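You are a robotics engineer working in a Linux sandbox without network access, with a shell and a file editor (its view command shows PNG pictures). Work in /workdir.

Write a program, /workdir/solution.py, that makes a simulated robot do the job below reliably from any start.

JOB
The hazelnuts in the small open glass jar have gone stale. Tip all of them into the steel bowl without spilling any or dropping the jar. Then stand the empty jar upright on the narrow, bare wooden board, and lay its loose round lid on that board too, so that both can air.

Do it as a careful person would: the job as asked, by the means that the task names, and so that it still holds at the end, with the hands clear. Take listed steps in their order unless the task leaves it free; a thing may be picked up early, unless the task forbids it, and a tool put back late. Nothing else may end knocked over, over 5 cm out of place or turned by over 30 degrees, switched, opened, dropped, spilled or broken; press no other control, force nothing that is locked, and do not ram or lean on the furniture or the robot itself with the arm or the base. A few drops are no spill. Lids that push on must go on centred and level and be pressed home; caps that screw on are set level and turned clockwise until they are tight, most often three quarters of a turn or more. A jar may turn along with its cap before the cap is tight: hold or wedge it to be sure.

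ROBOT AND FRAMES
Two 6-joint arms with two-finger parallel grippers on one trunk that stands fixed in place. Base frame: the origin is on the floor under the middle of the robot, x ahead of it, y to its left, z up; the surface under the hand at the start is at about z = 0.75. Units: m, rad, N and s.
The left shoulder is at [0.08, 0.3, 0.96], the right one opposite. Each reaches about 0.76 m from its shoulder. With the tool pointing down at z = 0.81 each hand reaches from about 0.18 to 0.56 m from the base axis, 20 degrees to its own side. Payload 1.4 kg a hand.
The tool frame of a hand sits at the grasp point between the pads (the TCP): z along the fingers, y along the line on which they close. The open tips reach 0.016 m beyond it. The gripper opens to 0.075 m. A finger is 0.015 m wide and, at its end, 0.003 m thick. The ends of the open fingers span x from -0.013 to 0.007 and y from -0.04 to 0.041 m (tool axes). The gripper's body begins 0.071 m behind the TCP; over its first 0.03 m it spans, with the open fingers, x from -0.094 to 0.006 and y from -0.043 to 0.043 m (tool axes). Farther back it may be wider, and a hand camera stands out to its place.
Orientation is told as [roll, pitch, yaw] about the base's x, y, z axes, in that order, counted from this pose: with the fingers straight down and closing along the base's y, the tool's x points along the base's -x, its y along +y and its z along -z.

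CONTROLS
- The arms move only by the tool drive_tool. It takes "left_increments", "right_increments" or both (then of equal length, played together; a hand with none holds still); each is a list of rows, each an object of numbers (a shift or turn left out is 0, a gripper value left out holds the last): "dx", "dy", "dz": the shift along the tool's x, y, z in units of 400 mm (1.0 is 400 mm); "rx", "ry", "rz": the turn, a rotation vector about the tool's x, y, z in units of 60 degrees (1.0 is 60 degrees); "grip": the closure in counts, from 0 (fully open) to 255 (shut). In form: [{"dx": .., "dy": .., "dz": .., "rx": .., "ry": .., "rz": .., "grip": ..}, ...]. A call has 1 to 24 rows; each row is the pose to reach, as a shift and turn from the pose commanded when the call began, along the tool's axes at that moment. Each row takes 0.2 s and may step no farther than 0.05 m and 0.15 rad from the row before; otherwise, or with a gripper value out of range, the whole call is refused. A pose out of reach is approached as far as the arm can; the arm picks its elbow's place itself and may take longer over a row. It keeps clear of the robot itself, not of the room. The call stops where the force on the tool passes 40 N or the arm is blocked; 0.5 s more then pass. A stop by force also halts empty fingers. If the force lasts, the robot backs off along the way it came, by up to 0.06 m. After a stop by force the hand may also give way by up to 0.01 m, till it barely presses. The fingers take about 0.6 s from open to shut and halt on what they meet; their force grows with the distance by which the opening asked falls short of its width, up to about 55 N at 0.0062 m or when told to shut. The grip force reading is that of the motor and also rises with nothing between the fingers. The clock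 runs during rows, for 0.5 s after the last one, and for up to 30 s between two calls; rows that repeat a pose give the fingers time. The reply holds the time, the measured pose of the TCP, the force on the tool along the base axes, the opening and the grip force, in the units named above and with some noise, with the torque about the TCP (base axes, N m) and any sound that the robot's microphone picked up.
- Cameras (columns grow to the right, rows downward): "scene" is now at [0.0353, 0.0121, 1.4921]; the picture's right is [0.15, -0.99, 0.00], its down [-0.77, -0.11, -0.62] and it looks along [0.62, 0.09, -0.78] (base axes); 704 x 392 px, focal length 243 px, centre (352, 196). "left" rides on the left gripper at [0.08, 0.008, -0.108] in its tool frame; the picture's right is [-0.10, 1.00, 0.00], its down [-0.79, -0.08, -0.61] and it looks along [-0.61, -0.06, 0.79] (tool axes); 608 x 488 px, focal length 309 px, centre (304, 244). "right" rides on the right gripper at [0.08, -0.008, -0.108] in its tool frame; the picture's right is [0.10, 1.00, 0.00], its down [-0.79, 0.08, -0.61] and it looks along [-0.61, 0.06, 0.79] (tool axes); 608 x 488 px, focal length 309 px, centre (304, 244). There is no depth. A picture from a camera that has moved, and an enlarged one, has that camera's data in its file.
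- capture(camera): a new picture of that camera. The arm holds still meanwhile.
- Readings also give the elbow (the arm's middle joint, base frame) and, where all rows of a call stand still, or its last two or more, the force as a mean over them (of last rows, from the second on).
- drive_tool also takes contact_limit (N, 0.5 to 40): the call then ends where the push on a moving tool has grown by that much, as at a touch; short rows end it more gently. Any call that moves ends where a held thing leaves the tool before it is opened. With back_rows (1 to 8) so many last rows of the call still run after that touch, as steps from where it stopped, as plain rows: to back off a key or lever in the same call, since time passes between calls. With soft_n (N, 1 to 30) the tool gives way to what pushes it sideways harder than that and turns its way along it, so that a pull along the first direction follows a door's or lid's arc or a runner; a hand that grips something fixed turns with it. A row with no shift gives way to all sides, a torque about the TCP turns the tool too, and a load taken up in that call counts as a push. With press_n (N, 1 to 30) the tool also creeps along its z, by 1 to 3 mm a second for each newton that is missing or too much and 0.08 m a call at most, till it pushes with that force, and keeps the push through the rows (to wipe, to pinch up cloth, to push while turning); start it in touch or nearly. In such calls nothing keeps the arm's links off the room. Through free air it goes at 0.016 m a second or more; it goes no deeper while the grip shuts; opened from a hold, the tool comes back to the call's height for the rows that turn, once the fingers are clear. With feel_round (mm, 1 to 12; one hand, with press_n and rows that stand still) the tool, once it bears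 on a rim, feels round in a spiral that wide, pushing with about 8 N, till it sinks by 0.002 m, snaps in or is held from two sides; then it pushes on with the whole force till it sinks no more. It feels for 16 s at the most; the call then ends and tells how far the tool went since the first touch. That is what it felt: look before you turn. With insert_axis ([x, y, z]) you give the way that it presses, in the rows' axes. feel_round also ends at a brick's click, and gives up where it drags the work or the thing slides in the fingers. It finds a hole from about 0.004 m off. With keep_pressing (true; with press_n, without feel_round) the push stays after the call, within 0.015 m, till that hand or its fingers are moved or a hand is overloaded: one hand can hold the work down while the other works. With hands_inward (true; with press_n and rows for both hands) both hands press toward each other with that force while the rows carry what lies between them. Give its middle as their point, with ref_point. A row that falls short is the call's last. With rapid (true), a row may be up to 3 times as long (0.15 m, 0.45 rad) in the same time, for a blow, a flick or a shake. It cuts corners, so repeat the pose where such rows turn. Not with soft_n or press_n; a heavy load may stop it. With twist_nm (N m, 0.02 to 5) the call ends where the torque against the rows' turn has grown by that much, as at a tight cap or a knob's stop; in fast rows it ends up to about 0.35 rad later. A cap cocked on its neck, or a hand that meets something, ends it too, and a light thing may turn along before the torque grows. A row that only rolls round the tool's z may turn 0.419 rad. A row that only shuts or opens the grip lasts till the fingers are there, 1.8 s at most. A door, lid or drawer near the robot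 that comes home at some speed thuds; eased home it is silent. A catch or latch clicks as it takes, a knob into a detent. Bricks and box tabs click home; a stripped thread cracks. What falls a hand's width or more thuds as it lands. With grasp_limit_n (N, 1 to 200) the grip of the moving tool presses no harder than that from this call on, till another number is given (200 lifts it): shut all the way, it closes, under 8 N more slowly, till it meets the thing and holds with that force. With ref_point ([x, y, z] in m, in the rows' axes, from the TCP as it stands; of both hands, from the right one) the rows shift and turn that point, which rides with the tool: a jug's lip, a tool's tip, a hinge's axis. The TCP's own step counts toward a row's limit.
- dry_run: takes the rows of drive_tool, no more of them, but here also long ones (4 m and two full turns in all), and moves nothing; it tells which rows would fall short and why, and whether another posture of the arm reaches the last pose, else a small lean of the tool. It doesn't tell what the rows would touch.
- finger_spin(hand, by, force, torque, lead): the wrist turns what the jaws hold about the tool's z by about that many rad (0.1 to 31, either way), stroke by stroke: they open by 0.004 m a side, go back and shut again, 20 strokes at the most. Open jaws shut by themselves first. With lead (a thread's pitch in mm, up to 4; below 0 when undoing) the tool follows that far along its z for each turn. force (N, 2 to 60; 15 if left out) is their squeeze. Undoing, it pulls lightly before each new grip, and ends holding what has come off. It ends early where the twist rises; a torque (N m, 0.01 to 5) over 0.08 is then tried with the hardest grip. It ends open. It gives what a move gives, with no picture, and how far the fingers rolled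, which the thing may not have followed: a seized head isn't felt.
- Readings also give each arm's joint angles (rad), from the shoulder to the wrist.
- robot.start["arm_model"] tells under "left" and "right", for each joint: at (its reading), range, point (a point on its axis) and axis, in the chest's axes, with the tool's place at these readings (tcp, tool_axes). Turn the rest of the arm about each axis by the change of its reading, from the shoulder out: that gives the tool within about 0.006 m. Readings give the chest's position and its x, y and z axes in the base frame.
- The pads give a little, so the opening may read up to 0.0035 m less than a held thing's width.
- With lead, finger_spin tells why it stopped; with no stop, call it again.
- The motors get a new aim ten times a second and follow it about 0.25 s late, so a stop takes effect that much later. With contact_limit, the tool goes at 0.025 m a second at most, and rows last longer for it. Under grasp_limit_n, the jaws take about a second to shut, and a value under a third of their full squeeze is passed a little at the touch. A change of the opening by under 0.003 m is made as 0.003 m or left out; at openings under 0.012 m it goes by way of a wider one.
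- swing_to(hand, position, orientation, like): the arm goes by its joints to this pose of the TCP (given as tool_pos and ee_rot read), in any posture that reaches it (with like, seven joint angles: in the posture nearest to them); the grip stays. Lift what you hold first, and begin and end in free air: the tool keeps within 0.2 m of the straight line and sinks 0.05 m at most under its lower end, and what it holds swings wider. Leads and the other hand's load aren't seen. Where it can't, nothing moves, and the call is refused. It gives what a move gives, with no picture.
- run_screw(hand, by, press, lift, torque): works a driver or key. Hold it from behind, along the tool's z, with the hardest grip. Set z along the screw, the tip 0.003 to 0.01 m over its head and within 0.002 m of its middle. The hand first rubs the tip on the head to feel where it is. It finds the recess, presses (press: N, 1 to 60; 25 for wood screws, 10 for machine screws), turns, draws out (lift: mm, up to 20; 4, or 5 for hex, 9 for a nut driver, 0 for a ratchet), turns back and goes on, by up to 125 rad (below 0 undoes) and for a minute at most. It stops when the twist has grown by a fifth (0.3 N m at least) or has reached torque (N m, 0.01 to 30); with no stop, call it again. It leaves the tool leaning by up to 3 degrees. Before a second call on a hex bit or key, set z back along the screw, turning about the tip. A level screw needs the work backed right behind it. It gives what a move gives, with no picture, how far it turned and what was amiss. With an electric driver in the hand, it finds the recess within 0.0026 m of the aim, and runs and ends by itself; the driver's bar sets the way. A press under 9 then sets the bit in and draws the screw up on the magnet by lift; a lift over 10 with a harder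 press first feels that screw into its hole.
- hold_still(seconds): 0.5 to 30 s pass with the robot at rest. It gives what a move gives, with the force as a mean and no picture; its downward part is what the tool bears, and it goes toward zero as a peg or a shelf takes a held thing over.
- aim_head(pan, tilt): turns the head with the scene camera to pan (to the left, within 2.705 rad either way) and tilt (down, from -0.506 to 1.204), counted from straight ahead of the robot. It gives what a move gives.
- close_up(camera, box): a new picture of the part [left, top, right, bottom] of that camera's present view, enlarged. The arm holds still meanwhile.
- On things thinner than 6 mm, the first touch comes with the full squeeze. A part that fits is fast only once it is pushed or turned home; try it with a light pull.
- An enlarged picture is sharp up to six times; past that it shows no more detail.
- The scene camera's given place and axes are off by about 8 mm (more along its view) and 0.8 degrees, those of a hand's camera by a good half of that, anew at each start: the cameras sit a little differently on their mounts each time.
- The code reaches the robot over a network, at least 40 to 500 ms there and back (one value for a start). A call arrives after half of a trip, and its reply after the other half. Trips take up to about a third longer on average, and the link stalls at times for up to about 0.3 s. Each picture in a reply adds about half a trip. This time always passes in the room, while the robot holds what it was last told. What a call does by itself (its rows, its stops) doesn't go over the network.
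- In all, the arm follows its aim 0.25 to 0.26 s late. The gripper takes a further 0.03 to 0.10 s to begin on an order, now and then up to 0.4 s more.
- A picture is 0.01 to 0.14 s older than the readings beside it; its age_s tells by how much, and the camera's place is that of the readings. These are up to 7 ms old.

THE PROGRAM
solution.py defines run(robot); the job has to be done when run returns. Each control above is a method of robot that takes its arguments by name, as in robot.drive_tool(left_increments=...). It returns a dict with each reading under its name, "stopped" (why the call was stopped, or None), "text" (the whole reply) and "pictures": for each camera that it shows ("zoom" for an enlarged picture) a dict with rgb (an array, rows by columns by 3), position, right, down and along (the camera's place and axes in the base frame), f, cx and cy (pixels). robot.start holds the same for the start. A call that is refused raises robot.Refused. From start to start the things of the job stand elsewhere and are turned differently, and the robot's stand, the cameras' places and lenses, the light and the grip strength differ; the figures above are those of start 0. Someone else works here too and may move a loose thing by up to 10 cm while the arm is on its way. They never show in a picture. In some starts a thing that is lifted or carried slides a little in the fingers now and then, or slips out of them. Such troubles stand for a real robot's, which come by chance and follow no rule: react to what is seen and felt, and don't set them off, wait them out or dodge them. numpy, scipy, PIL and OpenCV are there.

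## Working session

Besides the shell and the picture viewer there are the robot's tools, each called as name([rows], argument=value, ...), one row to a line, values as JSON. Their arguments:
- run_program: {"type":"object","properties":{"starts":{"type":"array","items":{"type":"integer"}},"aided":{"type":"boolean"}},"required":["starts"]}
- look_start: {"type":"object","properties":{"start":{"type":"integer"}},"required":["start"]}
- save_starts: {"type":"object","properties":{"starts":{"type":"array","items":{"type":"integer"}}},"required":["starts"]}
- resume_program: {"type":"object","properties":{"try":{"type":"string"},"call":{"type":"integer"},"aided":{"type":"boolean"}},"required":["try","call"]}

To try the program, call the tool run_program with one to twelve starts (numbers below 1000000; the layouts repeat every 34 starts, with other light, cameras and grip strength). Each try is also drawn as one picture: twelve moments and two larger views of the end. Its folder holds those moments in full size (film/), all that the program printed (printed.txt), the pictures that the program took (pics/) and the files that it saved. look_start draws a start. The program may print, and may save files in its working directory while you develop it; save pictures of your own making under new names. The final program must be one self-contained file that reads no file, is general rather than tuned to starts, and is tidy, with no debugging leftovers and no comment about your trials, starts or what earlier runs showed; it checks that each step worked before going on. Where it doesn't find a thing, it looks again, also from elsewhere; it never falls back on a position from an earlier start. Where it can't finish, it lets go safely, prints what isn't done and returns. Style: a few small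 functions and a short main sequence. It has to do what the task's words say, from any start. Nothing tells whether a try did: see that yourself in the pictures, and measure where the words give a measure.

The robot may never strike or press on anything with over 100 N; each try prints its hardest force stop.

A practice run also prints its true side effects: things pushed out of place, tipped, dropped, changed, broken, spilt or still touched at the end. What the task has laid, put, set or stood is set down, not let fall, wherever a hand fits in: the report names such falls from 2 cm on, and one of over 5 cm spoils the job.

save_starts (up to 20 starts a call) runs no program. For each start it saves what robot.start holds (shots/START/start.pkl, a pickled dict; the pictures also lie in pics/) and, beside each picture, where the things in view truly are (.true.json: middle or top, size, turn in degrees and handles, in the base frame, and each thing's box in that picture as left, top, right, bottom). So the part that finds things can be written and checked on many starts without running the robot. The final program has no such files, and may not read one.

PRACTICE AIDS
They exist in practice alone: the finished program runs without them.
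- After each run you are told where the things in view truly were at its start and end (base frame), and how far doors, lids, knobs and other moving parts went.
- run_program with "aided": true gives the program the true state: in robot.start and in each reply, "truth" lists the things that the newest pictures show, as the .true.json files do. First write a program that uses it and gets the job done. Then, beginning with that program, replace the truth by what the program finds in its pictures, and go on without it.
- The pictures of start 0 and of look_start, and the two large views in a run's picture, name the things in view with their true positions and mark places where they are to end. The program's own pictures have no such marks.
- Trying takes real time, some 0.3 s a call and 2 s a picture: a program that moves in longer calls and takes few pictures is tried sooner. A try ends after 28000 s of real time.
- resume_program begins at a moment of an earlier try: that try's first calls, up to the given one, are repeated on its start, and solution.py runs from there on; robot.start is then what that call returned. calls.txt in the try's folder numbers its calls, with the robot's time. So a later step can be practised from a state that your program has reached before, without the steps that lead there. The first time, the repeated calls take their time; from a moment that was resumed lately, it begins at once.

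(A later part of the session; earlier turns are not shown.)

View /workdir/view/scenes0.png

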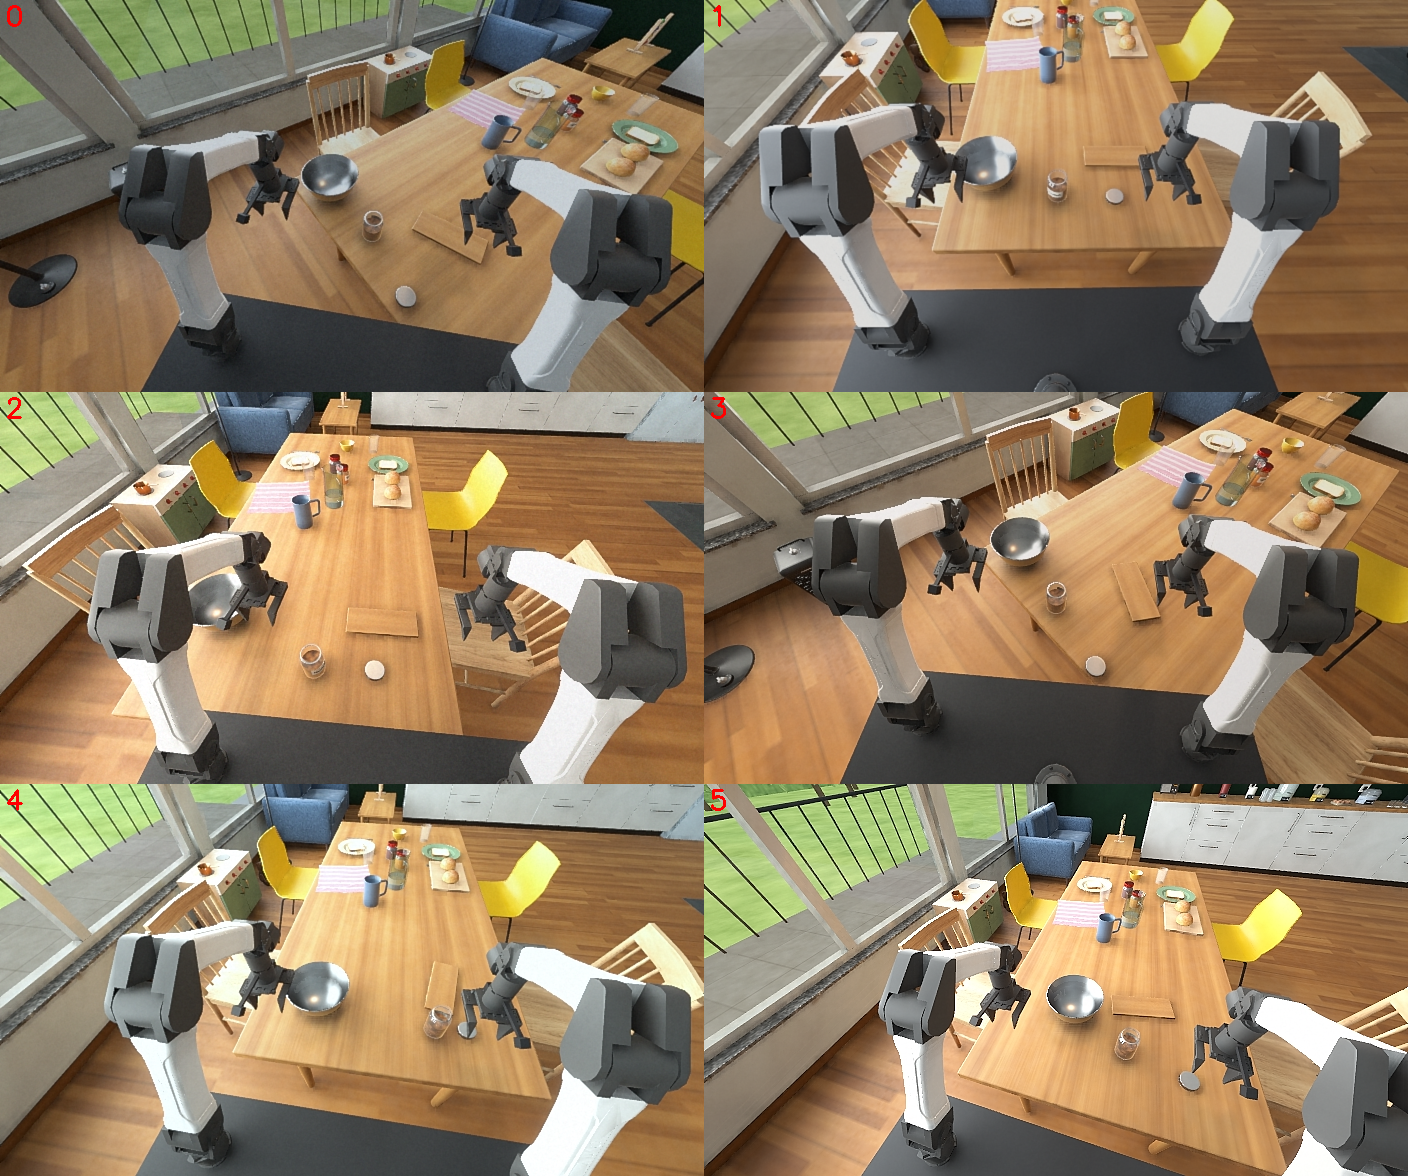

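View /workdir/view/scenes1.png

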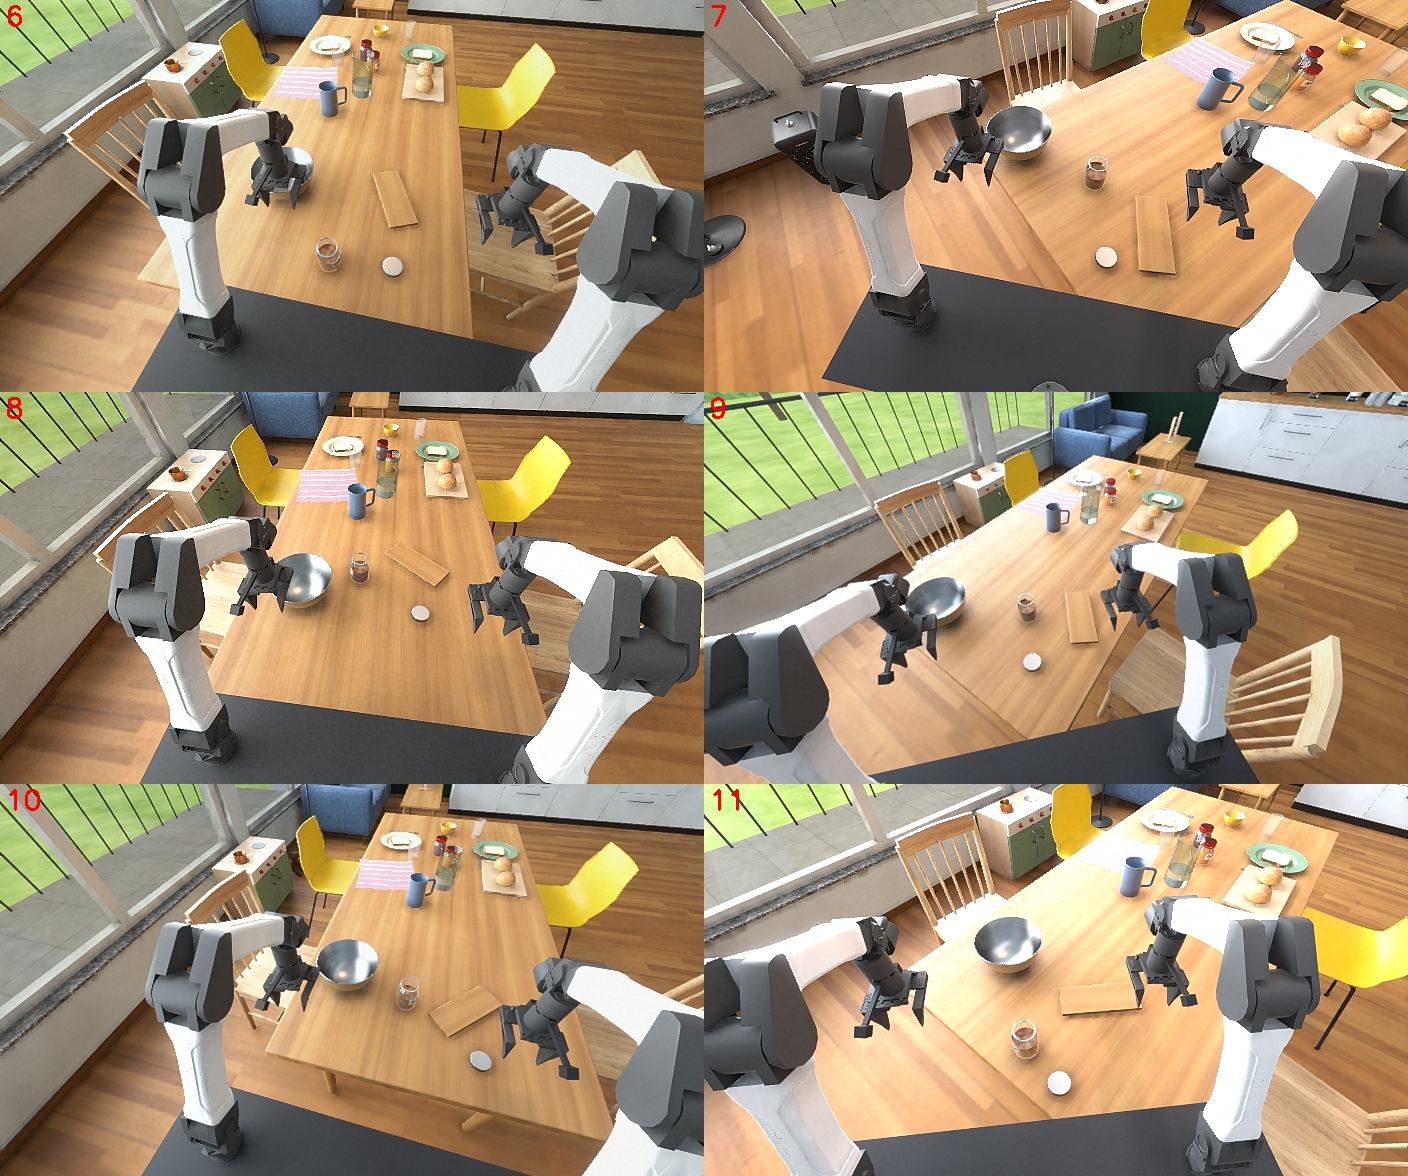

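View /workdir/view/scenes2.png

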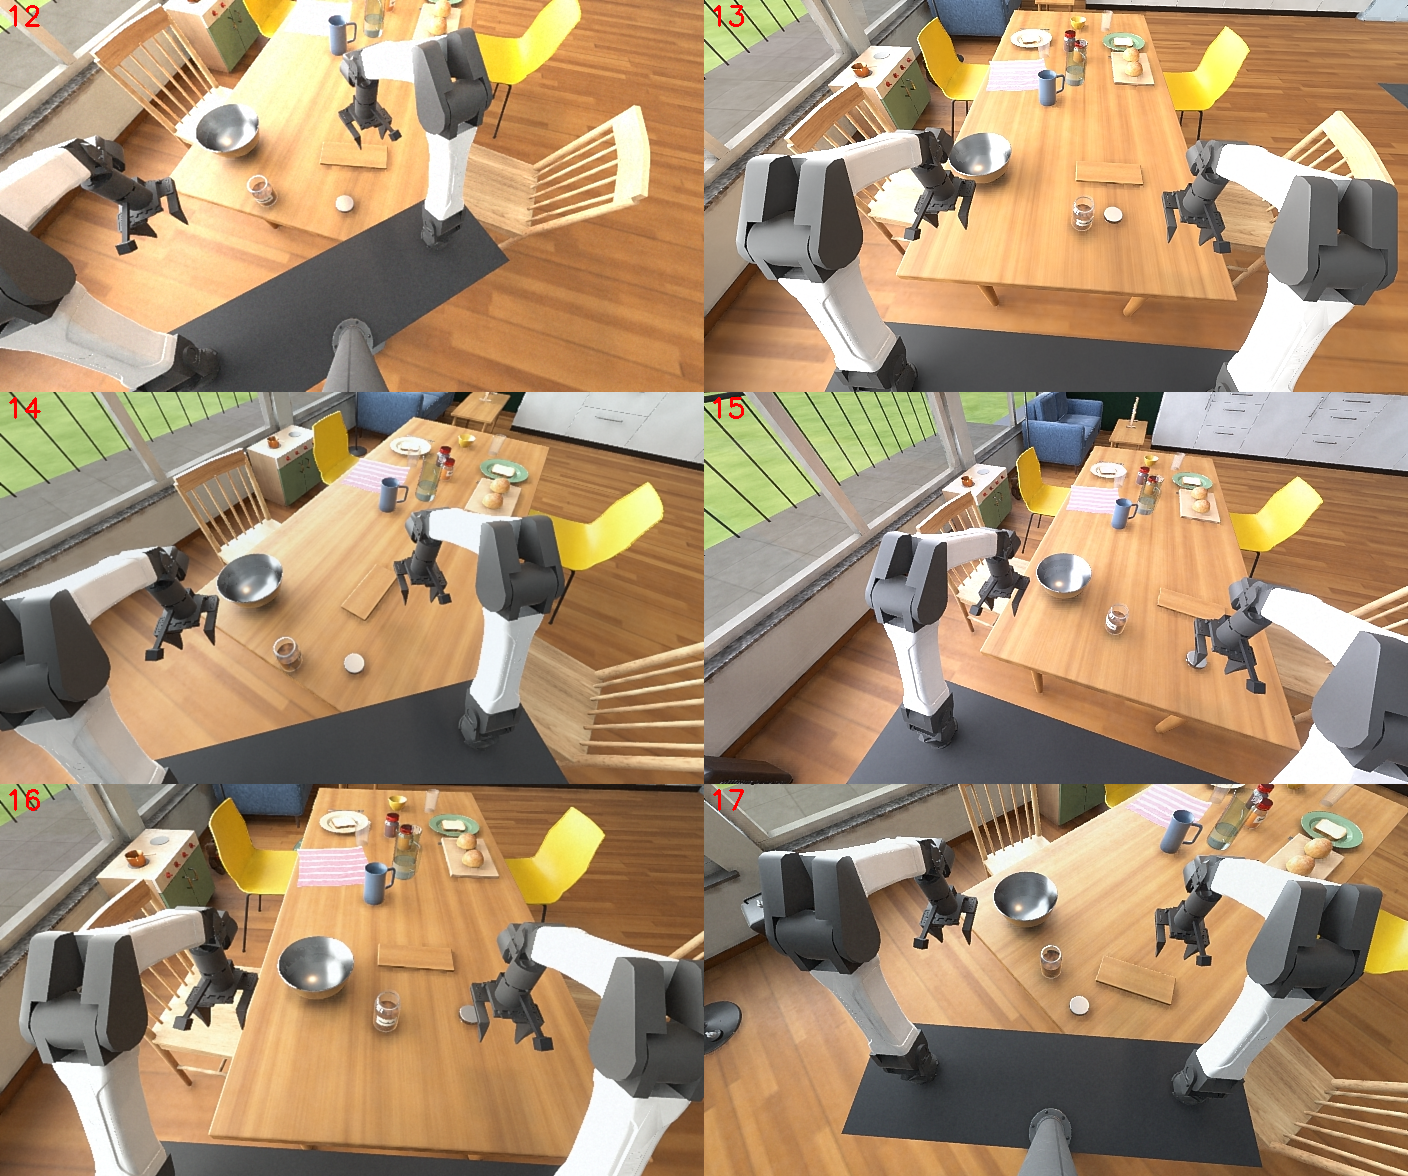

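View /workdir/view/scenes3.png

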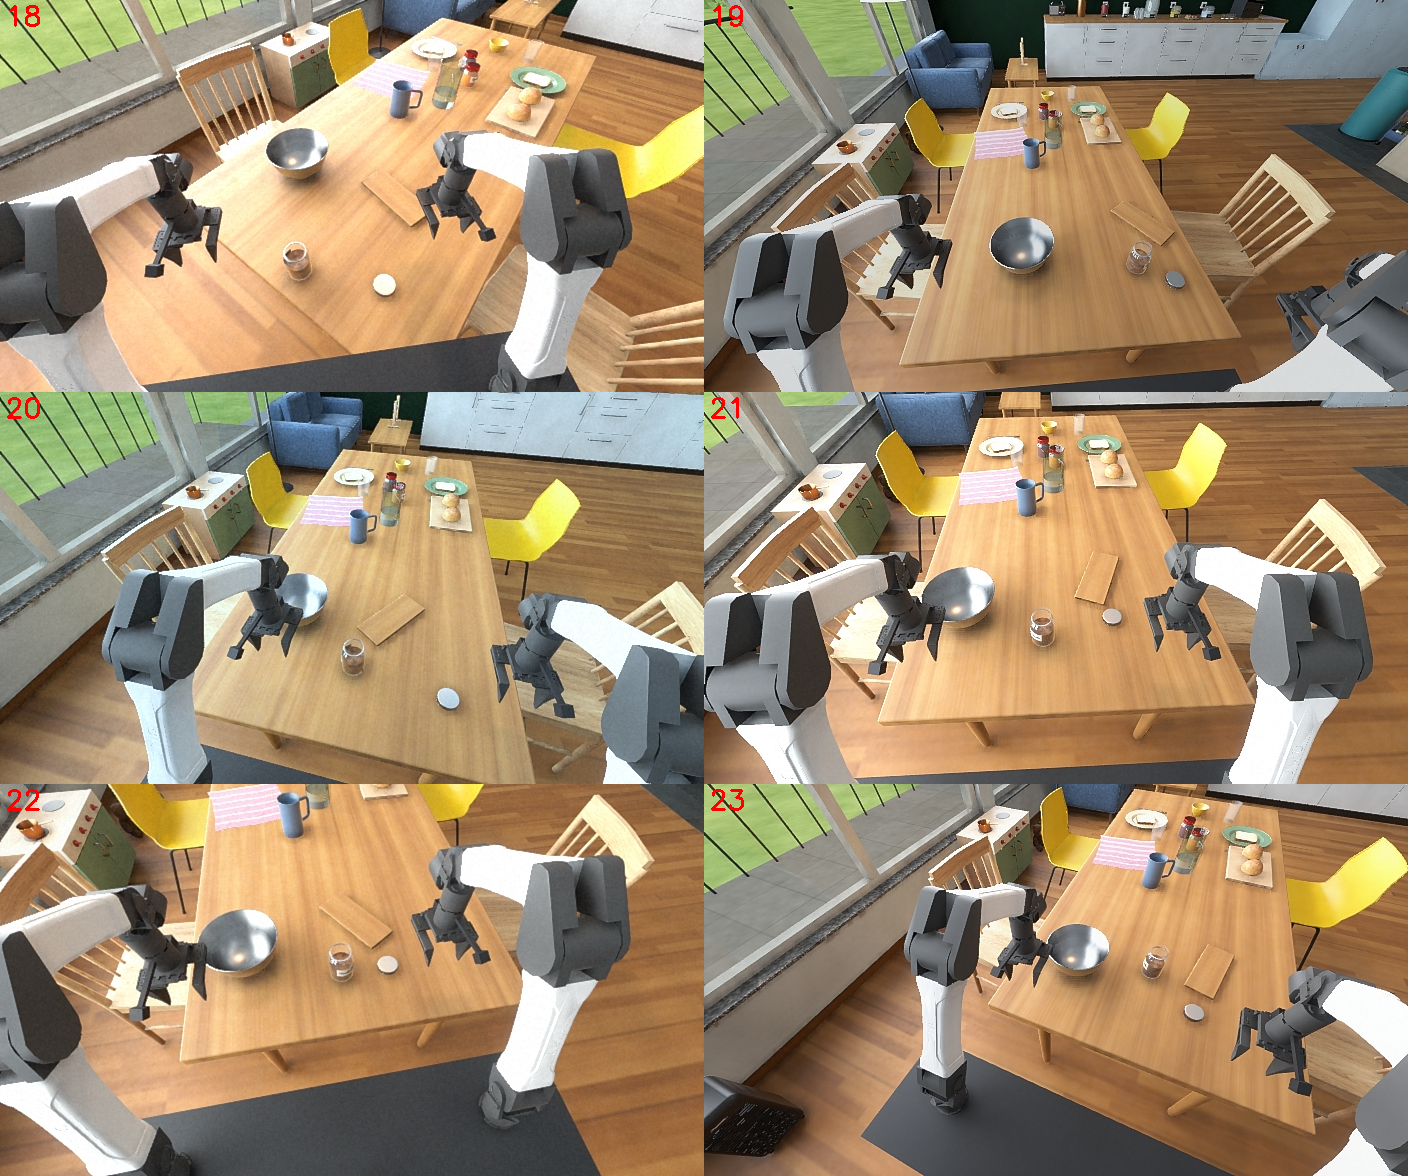

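View /workdir/view/scenes4.png

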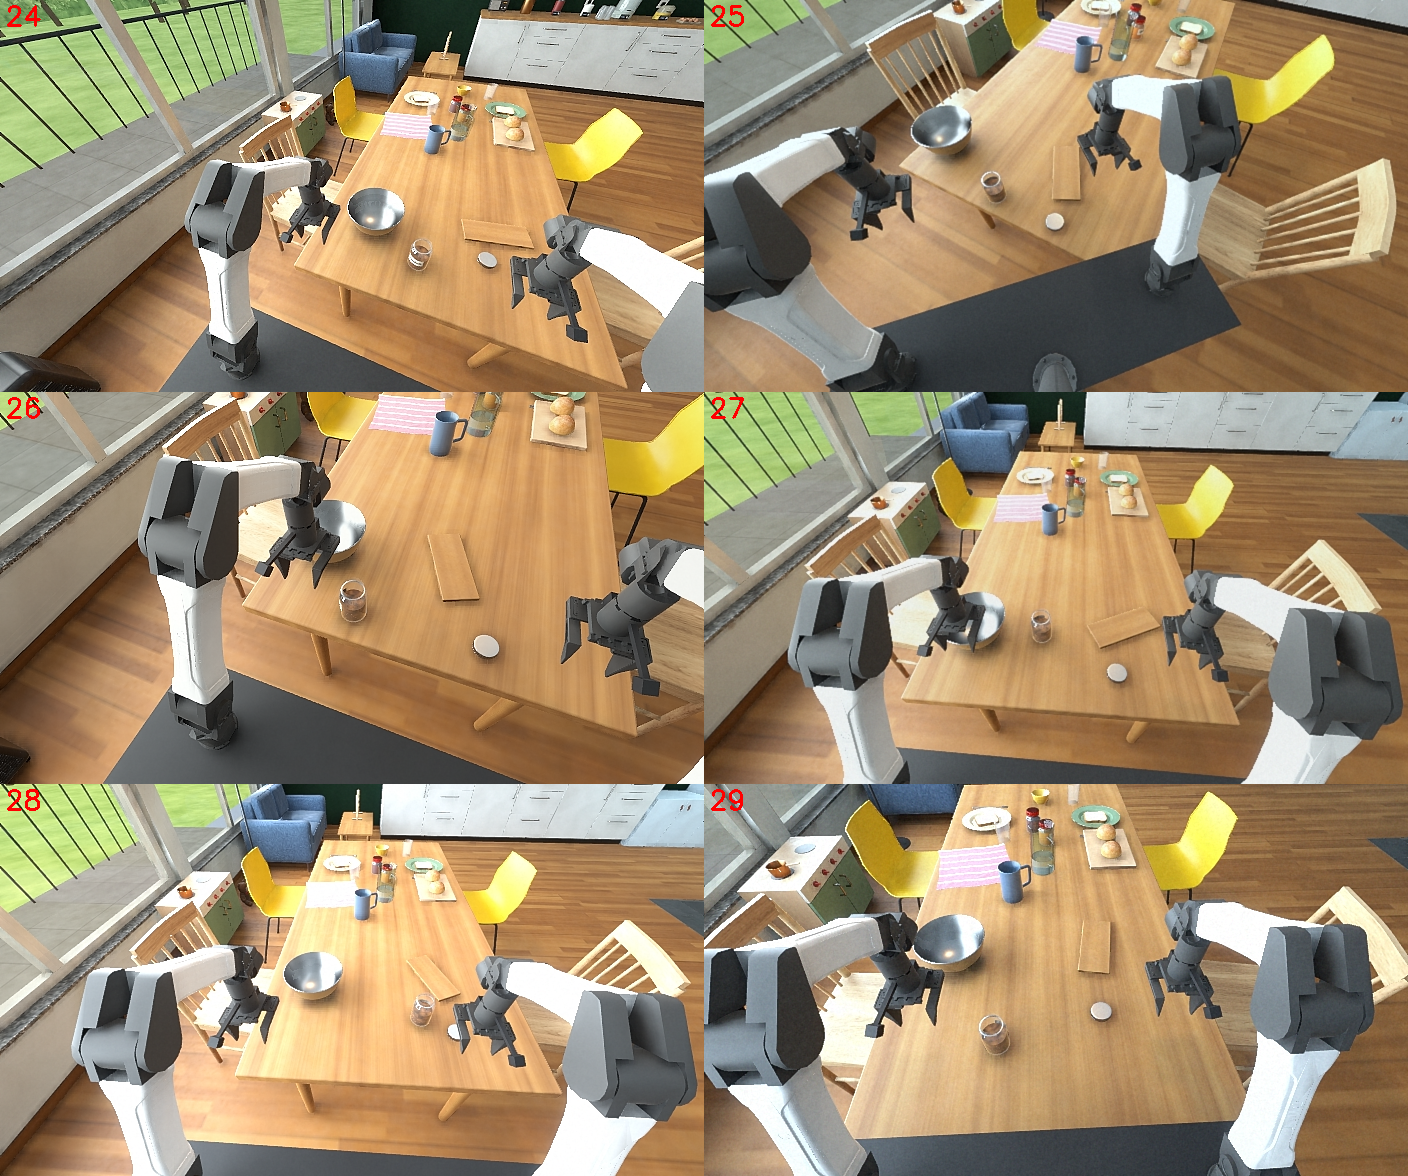

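```bash
cd /workdir; cat > solution.py <<'EOF'
import numpy as np, pickle, time
def proj(p,X):
    d=np.array(X)-p['position']; z=d@p['along']
    return np.array([p['cx']+p['f']*(d@p['right'])/z, p['cy']+p['f']*(d@p['down'])/z])
def run(robot):
    s=robot.start
    print(s.get('truth'))
    p=s['pictures']['scene']
    T=s['truth']
    for name,X,h in [('jar',[.454,.004,.807],24),('lid',[.257,-.116,.757],20),('bowl',[.624,.182,.801],45),('board',[.487,-.261,.756],58)]:
        u,v=proj(p,X)
        r=robot.close_up(camera='scene',box=[int(u-h),int(v-h),int(u+h),int(v+h)])
        print(r['text']); print({c:{a:(b if a!='rgb' else b.shape) for a,b in q.items()} for c,q in r['pictures'].items()}); print(r.get('truth'))
    r=robot.drive_tool(left_increments=[{'dz':-0.1*i} for i in range(1,4)],right_increments=[{'dz':-0.1*i} for i in range(1,4)])
    print(r['text'],r.keys(),r['pictures'].keys())
    r=robot.dry_run(left_increments=[{'ry':0.5},{'ry':1.0},{'ry':1.0,'dz':1.5}])
    print(r['text'],r.keys())
    r=robot.swing_to(hand='left',position=[0.35,0.12,0.93],orientation=[0,-0.8,-0.7])
    print(r['text'],r.keys())
    r=robot.capture(camera='left'); print(r['text'],r.get('truth'))
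    r=robot.aim_head(pan=0.3,tilt=1.0); print(r['text'],r['pictures'].keys())
    r=robot.close_up(camera='scene',box=[250,100,450,300])
    r=robot.close_up(camera='scene',box=[0,0,704,392])
    print({c:{a:(b if a!='rgb' else b.shape) for a,b in q.items()} for c,q in r['pictures'].items()})
    r=robot.close_up(camera='left',box=[150,100,450,340])
    print({c:{a:(b if a!='rgb' else b.shape) for a,b in q.items()} for c,q in r['pictures'].items()})
EOF
```

```text
(no output)
```

run_program(starts=[0], aided=true)

```text
start 0: the program ran to its end; ended at 5 s after 12 calls; force stops 0; side effects: none; picture: runs/003_start0/film.png
truly, at the start (base frame, m): hazelnuts jar middle [0.454, 0.004, 0.807], turned 56.0 degrees; mixing bowl middle [0.624, 0.182, 0.801], turned -139.0 degrees; serving board middle [0.487, -0.261, 0.756], turned -114.0 degrees; lid middle [0.257, -0.116, 0.757], turned 135.0 degrees
truly, at the end (base frame, m): hazelnuts jar middle [0.454, 0.004, 0.807], turned 56.0 degrees; mixing bowl middle [0.624, 0.182, 0.801], turned -139.0 degrees; serving board middle [0.487, -0.261, 0.756], turned -114.0 degrees; lid middle [0.257, -0.116, 0.757], turned 135.0 degrees
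th: 0.075
right_gripper_force: 0.0
right_joint angles: [0.003, 0.438, 0.0, 1.197, 1.506, 1.576, -0.005]
right_elbow: [0.192, -0.3, 1.1991]
chest position: [0.0, 0.0001, 0.96]
chest axes: [[1.0, 0.0, 0.0], [0.0, 1.0, 0.0], [0.0, 0.0, 1.0]]
head pan, tilt: [0.148, 0.897] dict_keys(['stopped', 'text', 'clock', 'left_tool_pos', 'left_ee_rot', 'left_force', 'left_torque', 'left_grip_width', 'left_gripper_force', 'left_joint angles', 'left_elbow', 'right_tool_pos', 'right_ee_rot', 'right_force', 'right_torque', 'right_grip_width', 'right_gripper_force', 'right_joint angles', 'right_elbow', 'chest position', 'chest axes', 'head pan, tilt', 'truth', 'pictures'])
taken [{'name': 'hazelnuts jar', 'centre': [0.454, 0.004, 0.807], 'size': [0.068, 0.068, 0.114], 'yaw': 56.0, 'tilt': 0, 'foot_top_z': [0.75, 0.864]}, {'name': 'mixing bowl', 'centre': [0.624, 0.182, 0.801], 'size': [0.21, 0.2, 0.101], 'yaw': -139.0, 'tilt': 0, 'foot_top_z': [0.75, 0.851]}, {'name': 'serving board', 'centre': [0.487, -0.261, 0.756], 'size': [0.24, 0.1, 0.012], 'yaw': -114.0, 'tilt': 0, 'foot_top_z': [0.75, 0.762]}, {'name': 'lid', 'centre': [0.257, -0.116, 0.757], 'size': [0.058, 0.057, 0.015], 'yaw': 135.0, 'tilt': 0, 'foot_top_z': [0.75, 0.765]}]
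clock: 4.3
left_tool_pos: [0.351, 0.1194, 0.9294]
left_ee_rot: [-0.009, -0.796, -0.689]
left_force: [3.7, -0.7, 0.1]
left_torque: [-0.02, 0.06, -0.01]
left_grip_width: 0.075
left_gripper_force: 0.0
left_joint angles: [0.503, -0.201, 0.0, 2.374, 0.183, 1.428, -0.131]
left_elbow: [0.031, 0.3162, 1.2191]
right_tool_pos: [0.3965, -0.3, 1.0026]
right_ee_rot: [-0.005, 0.0, 0.009]
right_force: [-3.0, 0.6, -1.9]
right_torque: [0.01, 0.0, -0.02]
right_grip_width: 0.075
right_gripper_force: 0.1
right_joint angles: [0.003, 0.438, 0.0, 1.197, 1.506, 1.576, -0.005]
right_elbow: [0.192, -0.3, 1.1991]
chest position: [0.0, 0.0001, 0.96]
chest axes: [[1.0, 0.0, 0.0], [0.0, 1.0, 0.0], [0.0, 0.0, 1.0]]
head pan, tilt: [0.298, 1.0] dict_keys([])
{'zoom': {'position': array([0.026 , 0.0222, 1.484 ]), 'right': array([ 0.2943, -0.9557,  0.    ]), 'down': array([-0.8041, -0.2476, -0.5404]), 'along': array([ 0.5165,  0.159 , -0.8414]), 'f': 243.2, 'cx': 352.0, 'cy': 196.0, 'age_s': 0.04, 'rgb': (392, 704, 3)}}
{'zoom': {'position': array([0.2535, 0.2116, 0.9488]), 'right': array([0.6923, 0.7189, 0.0626]), 'down': array([ 0.0423, -0.1269,  0.991 ]), 'along': array([ 0.7204, -0.6834, -0.1182]), 'f': 626.4, 'cx': 312.1, 'cy': 292.6, 'age_s': 0.047, 'rgb': (488, 608, 3)}}
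```

```bash
cd /workdir; ls -R runs/003_start0; cat runs/003_start0/calls.txt; grep -v "^left_\|^right_\|^chest" runs/003_start0/printed.txt | cut -c1-700
```

```text
runs/003_start0:
calls.txt
film
film.png
pics
printed.txt
solution.py

runs/003_start0/film:
00_0s.png
01_0s.png
02_0s.png
03_0s.png
04_0s.png
05_0s.png
06_5s.png
07_5s.png
08_5s.png
09_5s.png
10_5s.png
11_5s.png

runs/003_start0/pics:
000_left.json
000_left.png
000_right.json
000_right.png
000_scene.json
000_scene.png
001_zoom.json
001_zoom.png
002_zoom.json
002_zoom.png
003_zoom.json
003_zoom.png
004_zoom.json
004_zoom.png
008_left.json
008_left.png
010_zoom.json
010_zoom.png
011_zoom.json
011_zoom.png
012_zoom.json
012_zoom.png
1 0.1 s close_up
2 0.1 s close_up
3 0.2 s close_up
4 0.3 s close_up
5 1.5 s drive_tool
6 1.6 s dry_run
7 3.1 s swing_to
8 3.1 s capture
9 4.3 s aim_head
10 4.4 s close_up
11 4.5 s close_up
12 4.6 s close_up
[{'name': 'hazelnuts jar', 'centre': [0.454, 0.004, 0.807], 'size': [0.068, 0.068, 0.114], 'yaw': 56.0, 'tilt': 0, 'foot_top_z': [0.75, 0.864]}, {'name': 'mixing bowl', 'centre': [0.624, 0.182, 0.801], 'size': [0.21, 0.2, 0.101], 'yaw': -139.0, 'tilt': 0, 'foot_top_z': [0.75, 0.851]}, {'name': 'serving board', 'centre': [0.487, -0.261, 0.756], 'size': [0.24, 0.1, 0.012], 'yaw': -114.0, 'tilt': 0, 'foot_top_z': [0.75, 0.762]}, {'name': 'lid', 'centre': [0.257, -0.116, 0.757], 'size': [0.058, 0.057, 0.015], 'yaw': 135.0, 'tilt': 0, 'foot_top_z': [0.75, 0.765]}]
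8.17 times; it has an f, cx and cy of its own
{'zoom': {'position': array([0.0353, 0.0121, 1.4921]), 'right': array([ 0.147 , -0.9891,  0.    ]), 'down': array([-0.7732, -0.1149, -0.6237]), 'along': array([ 0.6169,  0.0917, -0.7817]), 'f': 1986.0, 'cx': 180.5, 'cy': -65.3, 'age_s': 0.049, 'rgb': (392, 704, 3)}}
[{'name': 'hazelnuts jar', 'centre': [0.454, 0.004, 0.807], 'size': [0.068, 0.068, 0.114], 'yaw': 56.0, 'tilt': 0, 'foot_top_z': [0.75, 0.864]}, {'name': 'mixing bowl', 'centre': [0.624, 0.182, 0.801], 'size': [0.21, 0.2, 0.101], 'yaw': -139.0, 'tilt': 0, 'foot_top_z': [0.75, 0.851]}, {'name': 'serving board', 'centre': [0.487, -0.261, 0.756], 'size': [0.24, 0.1, 0.012], 'yaw': -114.0, 'tilt': 0, 'foot_top_z': [0.75, 0.762]}, {'name': 'lid', 'centre': [0.257, -0.116, 0.757], 'size': [0.058, 0.057, 0.015], 'yaw': 135.0, 'tilt': 0, 'foot_top_z': [0.75, 0.765]}]
9.80 times; it has an f, cx and cy of its own
{'zoom': {'position': array([0.0353, 0.0121, 1.4921]), 'right': array([ 0.147 , -0.9891,  0.    ]), 'down': array([-0.7732, -0.1149, -0.6237]), 'along': array([ 0.6169,  0.0917, -0.7817]), 'f': 2383.2, 'cx': -187.0, 'cy': -823.2, 'age_s': 0.04, 'rgb': (392, 704, 3)}}
[{'name': 'hazelnuts jar', 'centre': [0.454, 0.004, 0.807], 'size': [0.068, 0.068, 0.114], 'yaw': 56.0, 'tilt': 0, 'foot_top_z': [0.75, 0.864]}, {'name': 'mixing bowl', 'centre': [0.624, 0.182, 0.801], 'size': [0.21, 0.2, 0.101], 'yaw': -139.0, 'tilt': 0, 'foot_top_z': [0.75, 0.851]}, {'name': 'serving board', 'centre': [0.487, -0.261, 0.756], 'size': [0.24, 0.1, 0.012], 'yaw': -114.0, 'tilt': 0, 'foot_top_z': [0.75, 0.762]}, {'name': 'lid', 'centre': [0.257, -0.116, 0.757], 'size': [0.058, 0.057, 0.015], 'yaw': 135.0, 'tilt': 0, 'foot_top_z': [0.75, 0.765]}]
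4.36 times; it has an f, cx and cy of its own
{'zoom': {'position': array([0.0353, 0.0121, 1.4921]), 'right': array([ 0.147 , -0.9891,  0.    ]), 'down': array([-0.7732, -0.1149, -0.6237]), 'along': array([ 0.6169,  0.0917, -0.7817]), 'f': 1059.2, 'cx': 447.8, 'cy': 248.3, 'age_s': 0.03, 'rgb': (392, 704, 3)}}
[{'name': 'hazelnuts jar', 'centre': [0.454, 0.004, 0.807], 'size': [0.068, 0.068, 0.114], 'yaw': 56.0, 'tilt': 0, 'foot_top_z': [0.75, 0.864]}, {'name': 'mixing bowl', 'centre': [0.624, 0.182, 0.801], 'size': [0.21, 0.2, 0.101], 'yaw': -139.0, 'tilt': 0, 'foot_top_z': [0.75, 0.851]}, {'name': 'serving board', 'centre': [0.487, -0.261, 0.756], 'size': [0.24, 0.1, 0.012], 'yaw': -114.0, 'tilt': 0, 'foot_top_z': [0.75, 0.762]}, {'name': 'lid', 'centre': [0.257, -0.116, 0.757], 'size': [0.058, 0.057, 0.015], 'yaw': 135.0, 'tilt': 0, 'foot_top_z': [0.75, 0.765]}]
3.38 times; it has an f, cx and cy of its own
{'zoom': {'position': array([0.0353, 0.0121, 1.4921]), 'right': array([ 0.147 , -0.9891,  0.    ]), 'down': array([-0.7732, -0.1149, -0.6237]), 'along': array([ 0.6169,  0.0917, -0.7817]), 'f': 821.8, 'cx': 20.8, 'cy': 57.4, 'age_s': 0.03, 'rgb': (392, 704, 3)}}
[{'name': 'hazelnuts jar', 'centre': [0.454, 0.004, 0.807], 'size': [0.068, 0.068, 0.114], 'yaw': 56.0, 'tilt': 0, 'foot_top_z': [0.75, 0.864]}, {'name': 'mixing bowl', 'centre': [0.624, 0.182, 0.801], 'size': [0.21, 0.2, 0.101], 'yaw': -139.0, 'tilt': 0, 'foot_top_z': [0.75, 0.851]}, {'name': 'serving board', 'centre': [0.487, -0.261, 0.756], 'size': [0.24, 0.1, 0.012], 'yaw': -114.0, 'tilt': 0, 'foot_top_z': [0.75, 0.762]}, {'name': 'lid', 'centre': [0.257, -0.116, 0.757], 'size': [0.058, 0.057, 0.015], 'yaw': 135.0, 'tilt': 0, 'foot_top_z': [0.75, 0.765]}]
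clock: 1.5
left hand out of reach, approached as far as the arm can: row 3 (row 3: joint 4 at its end (1 is at the shoulder); short by 0.007 m and 0.0 rad)
left joints allow a turn about the tool's z of: [2.094, -2.094]
right joints allow a turn about the tool's z of: [2.094, -2.094]
head pan, tilt: [0.148, 0.897] dict_keys(['stopped', 'text', 'clock', 'left_tool_pos', 'left_ee_rot', 'left_force', 'left_torque', 'left_grip_width', 'left_gripper_force', 'left_joint angles', 'left_elbow', 'left hand out of reach, approached as far as the arm can', 'right_tool_pos', 'right_ee_rot', 'right_force', 'right_torque', 'right_grip_width', 'right_gripper_force', 'right_joint angles', 'right_elbow', "left joints allow a turn about the tool's z of", "right joints allow a turn about the tool's z of", 'chest position', 'chest axes', 'head pan, tilt', 'truth', 'pictures']) dict_keys([])
left hand would fall short: row 1, 2, 3 (row 1: joint 4 at its end (1 is at the shoulder); short by 0.001 m and 0.506 rad; no clear posture reaches the last pose from here) dict_keys(['stopped', 'text', 'left hand would fall short', 'truth', 'pictures'])
clock: 3.1
head pan, tilt: [0.148, 0.897] dict_keys(['stopped', 'text', 'clock', 'left_tool_pos', 'left_ee_rot', 'left_force', 'left_torque', 'left_grip_width', 'left_gripper_force', 'left_joint angles', 'left_elbow', 'right_tool_pos', 'right_ee_rot', 'right_force', 'right_torque', 'right_grip_width', 'right_gripper_force', 'right_joint angles', 'right_elbow', 'chest position', 'chest axes', 'head pan, tilt', 'truth', 'pictures'])
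taken [{'name': 'hazelnuts jar', 'centre': [0.454, 0.004, 0.807], 'size': [0.068, 0.068, 0.114], 'yaw': 56.0, 'tilt': 0, 'foot_top_z': [0.75, 0.864]}, {'name': 'mixing bowl', 'centre': [0.624, 0.182, 0.801], 'size': [0.21, 0.2, 0.101], 'yaw': -139.0, 'tilt': 0, 'foot_top_z': [0.75, 0.851]}, {'name': 'serving board', 'centre': [0.487, -0.261, 0.756], 'size': [0.24, 0.1, 0.012], 'yaw': -114.0, 'tilt': 0, 'foot_top_z': [0.75, 0.762]}, {'name': 'lid', 'centre': [0.257, -0.116, 0.757], 'size': [0.058, 0.057, 0.015], 'yaw': 135.0, 'tilt': 0, 'foot_top_z': [0.75, 0.765]}]
clock: 4.3
head pan, tilt: [0.298, 1.0] dict_keys([])
{'zoom': {'position': array([0.026 , 0.0222, 1.484 ]), 'right': array([ 0.2943, -0.9557,  0.    ]), 'down': array([-0.8041, -0.2476, -0.5404]), 'along': array([ 0.5165,  0.159 , -0.8414]), 'f': 243.2, 'cx': 352.0, 'cy': 196.0, 'age_s': 0.04, 'rgb': (392, 704, 3)}}
{'zoom': {'position': array([0.2535, 0.2116, 0.9488]), 'right': array([0.6923, 0.7189, 0.0626]), 'down': array([ 0.0423, -0.1269,  0.991 ]), 'along': array([ 0.7204, -0.6834, -0.1182]), 'f': 626.4, 'cx': 312.1, 'cy': 292.6, 'age_s': 0.047, 'rgb': (488, 608, 3)}}
```

```bash
cd /workdir; python3 -c "
import cv2,numpy as np
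d='runs/003_start0/pics/'
a=[cv2.imread(d+f'00{i}_zoom.png') for i in (1,2,3,4)]
b=[cv2.resize(cv2.imread(d+n),(608,488)) for n in ('008_left.png','012_zoom.png')]
b=[np.pad(x,((0,0),(0,96),(0,0))) for x in b]
cv2.imwrite('view/a.png',np.vstack([np.hstack(a[:2]),np.hstack(a[2:]),np.hstack(b)]))
"
```

```text
(no output)
```

View /workdir/view/a.png

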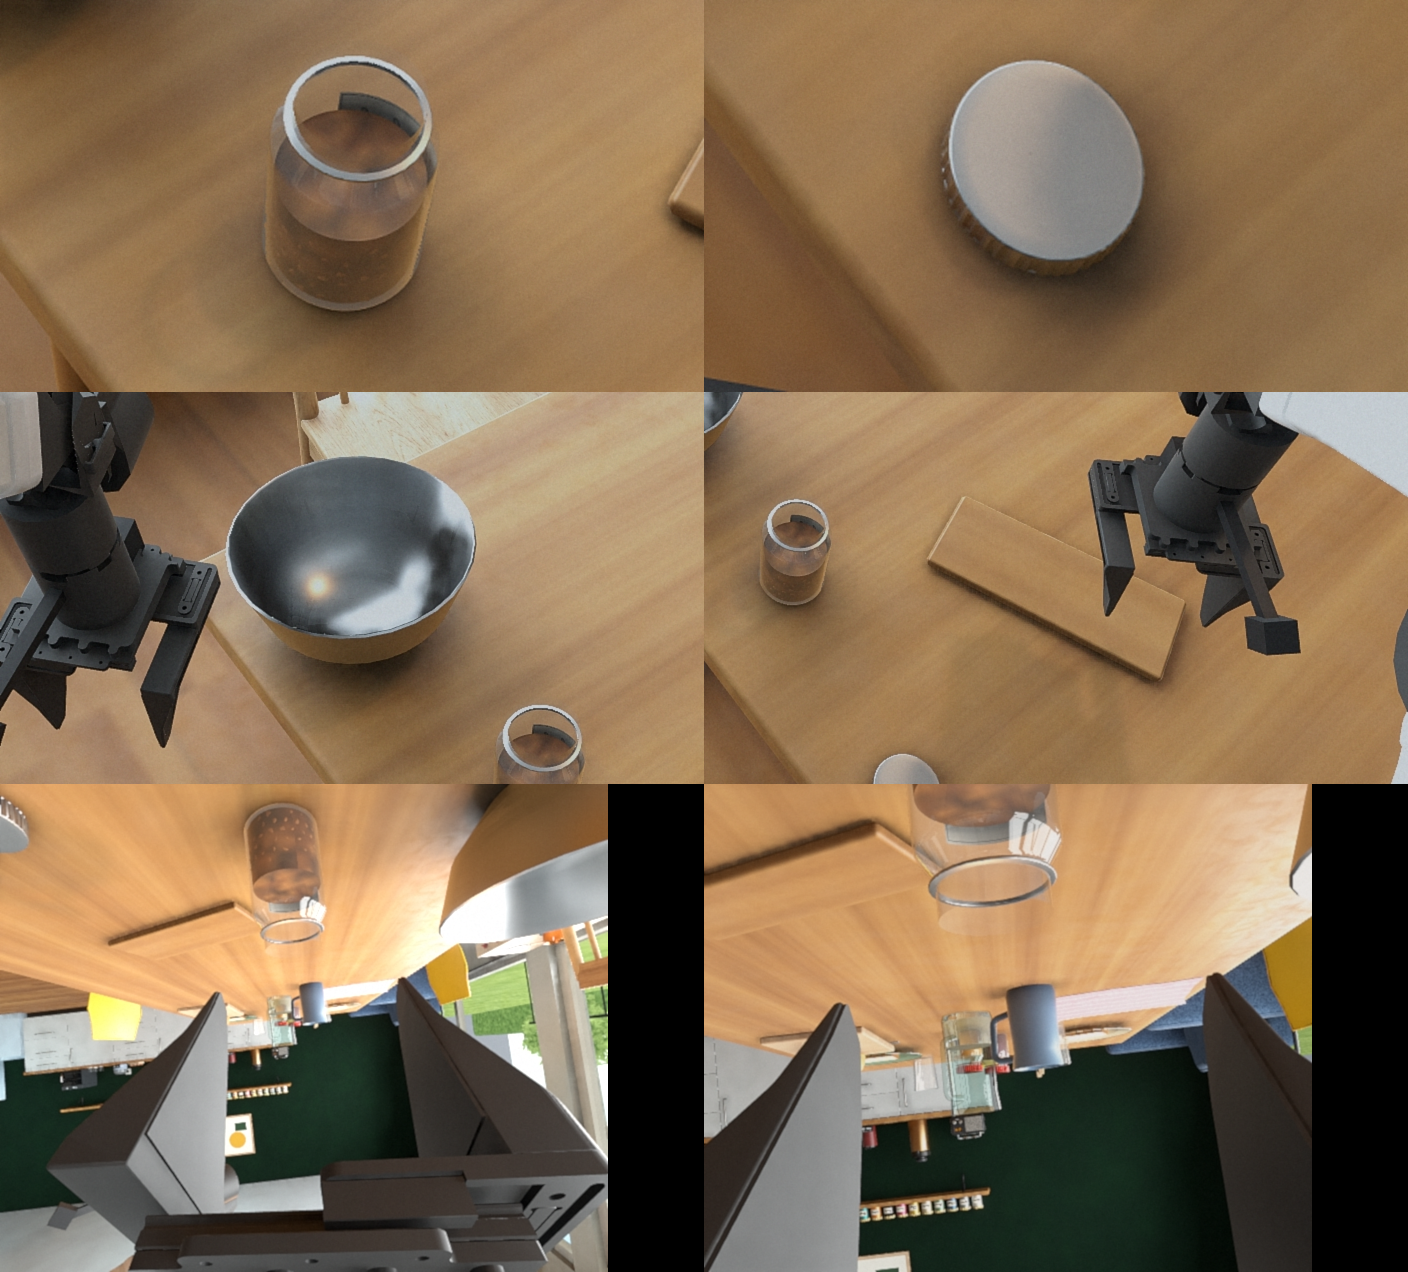

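View /workdir/runs/003_start0/film/11_5s.png

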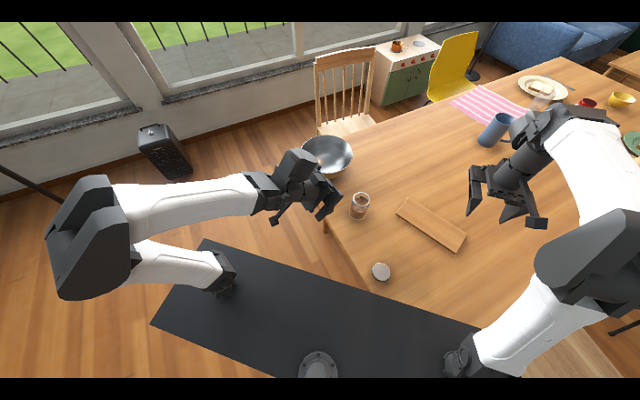

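```bash
cd /workdir; cat > kin_check.py <<'EOF'
import pickle, numpy as np
from scipy.spatial.transform import Rotation as Rot
np.set_printoptions(precision=4,suppress=True)
for s in (0,1,19,32):
  d=pickle.load(open(f'shots/{s}/start.pkl','rb'))
  for side in ('left','right'):
    m=d['arm_model'][side]
    P=np.array(m['point']);A=np.array(m['axis']);q=np.array(m['at']);tcp=np.array(m['tcp']);R=np.array(m['tool_axes']).T
    # bring to reference configuration
    ref=np.array([0,0,0,0,0,np.pi/2,0])
    for j in range(7):
        if j==2: continue
        r=Rot.from_rotvec(A[j]/np.linalg.norm(A[j])*(ref[j]-q[j]))
        for k in range(j+1,7):
            P[k]=P[j]+r.apply(P[k]-P[j]);A[k]=r.apply(A[k])
        tcp=P[j]+r.apply(tcp-P[j]);R=r.as_matrix()@R
    print(s,side,'P',P[[0,1,3,4,5,6]].tolist().__repr__()[:0],P[[0,1,3,4,5,6]].round(4).tolist(),'tcp',tcp)
    if s==0: print(A.round(3).tolist(),R.round(3).tolist())
EOF
python3 kin_check.py
```

```text
0 left P  [[0.06, 0.3, -0.0409], [0.08, 0.3, 0.0], [0.08, 0.3, 0.264], [0.0199, 0.3, 0.5091], [-0.0196, 0.3, 0.583], [0.0199, 0.3, 0.6184]] tcp [0.0639 0.3    0.7494]
[[0.0, 0.0, -1.0], [0.0, 1.0, 0.0], [0.0, 0.0, 0.0], [0.0, 1.0, -0.0], [0.0, 1.0, 0.0], [-1.0, 0.0, -0.0], [0.0, -0.0, -1.0]] [[1.0, -0.0, -0.0], [-0.0, 1.0, 0.0], [0.0, -0.0, 1.0]]
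0 right P  [[0.06, -0.3, -0.0409], [0.08, -0.3, 0.0], [0.08, -0.3, 0.264], [0.02, -0.3, 0.509], [-0.0195, -0.3, 0.583], [0.02, -0.3, 0.6183]] tcp [ 0.0639 -0.3     0.7493]
[[0.0, 0.0, 1.0], [-0.0, 1.0, 0.0], [0.0, 0.0, 0.0], [-0.0, 1.0, 0.0], [-0.0, 1.0, -0.0], [1.0, 0.0, 0.0], [-0.0, -0.0, 1.0]] [[1.0, -0.0, -0.0], [0.0, 1.0, -0.0], [0.0, 0.0, 1.0]]
1 left P  [[0.06, 0.3, -0.0409], [0.08, 0.3, 0.0], [0.08, 0.3, 0.2639], [0.0199, 0.3, 0.509], [-0.0195, 0.3, 0.583], [0.02, 0.3, 0.6183]] tcp [0.0639 0.3    0.7493]
1 right P  [[0.06, -0.3, -0.0409], [0.08, -0.3, 0.0], [0.08, -0.3, 0.264], [0.0201, -0.3, 0.5091], [-0.0194, -0.3, 0.5831], [0.0201, -0.3, 0.6184]] tcp [ 0.0642 -0.3     0.7494]
19 left P  [[0.06, 0.3, -0.0409], [0.08, 0.3, 0.0], [0.08, 0.3, 0.2639], [0.02, 0.3, 0.5089], [-0.0196, 0.3, 0.583], [0.0199, 0.3, 0.6182]] tcp [0.064  0.3    0.7493]
19 right P  [[0.06, -0.3, -0.0409], [0.08, -0.3, 0.0], [0.08, -0.3, 0.264], [0.02, -0.3001, 0.509], [-0.0195, -0.3, 0.5831], [0.02, -0.3, 0.6183]] tcp [ 0.064  -0.3     0.7493]
32 left P  [[0.06, 0.3, -0.0409], [0.08, 0.3, 0.0], [0.08, 0.3, 0.264], [0.02, 0.2999, 0.5089], [-0.0196, 0.3, 0.583], [0.02, 0.3, 0.6182]] tcp [0.0639 0.3    0.7492]
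32 right P  [[0.06, -0.3, -0.0409], [0.08, -0.3, 0.0], [0.08, -0.3, 0.264], [0.02, -0.3, 0.509], [-0.0195, -0.3, 0.583], [0.0201, -0.3, 0.6183]] tcp [ 0.064  -0.3     0.7493]
```

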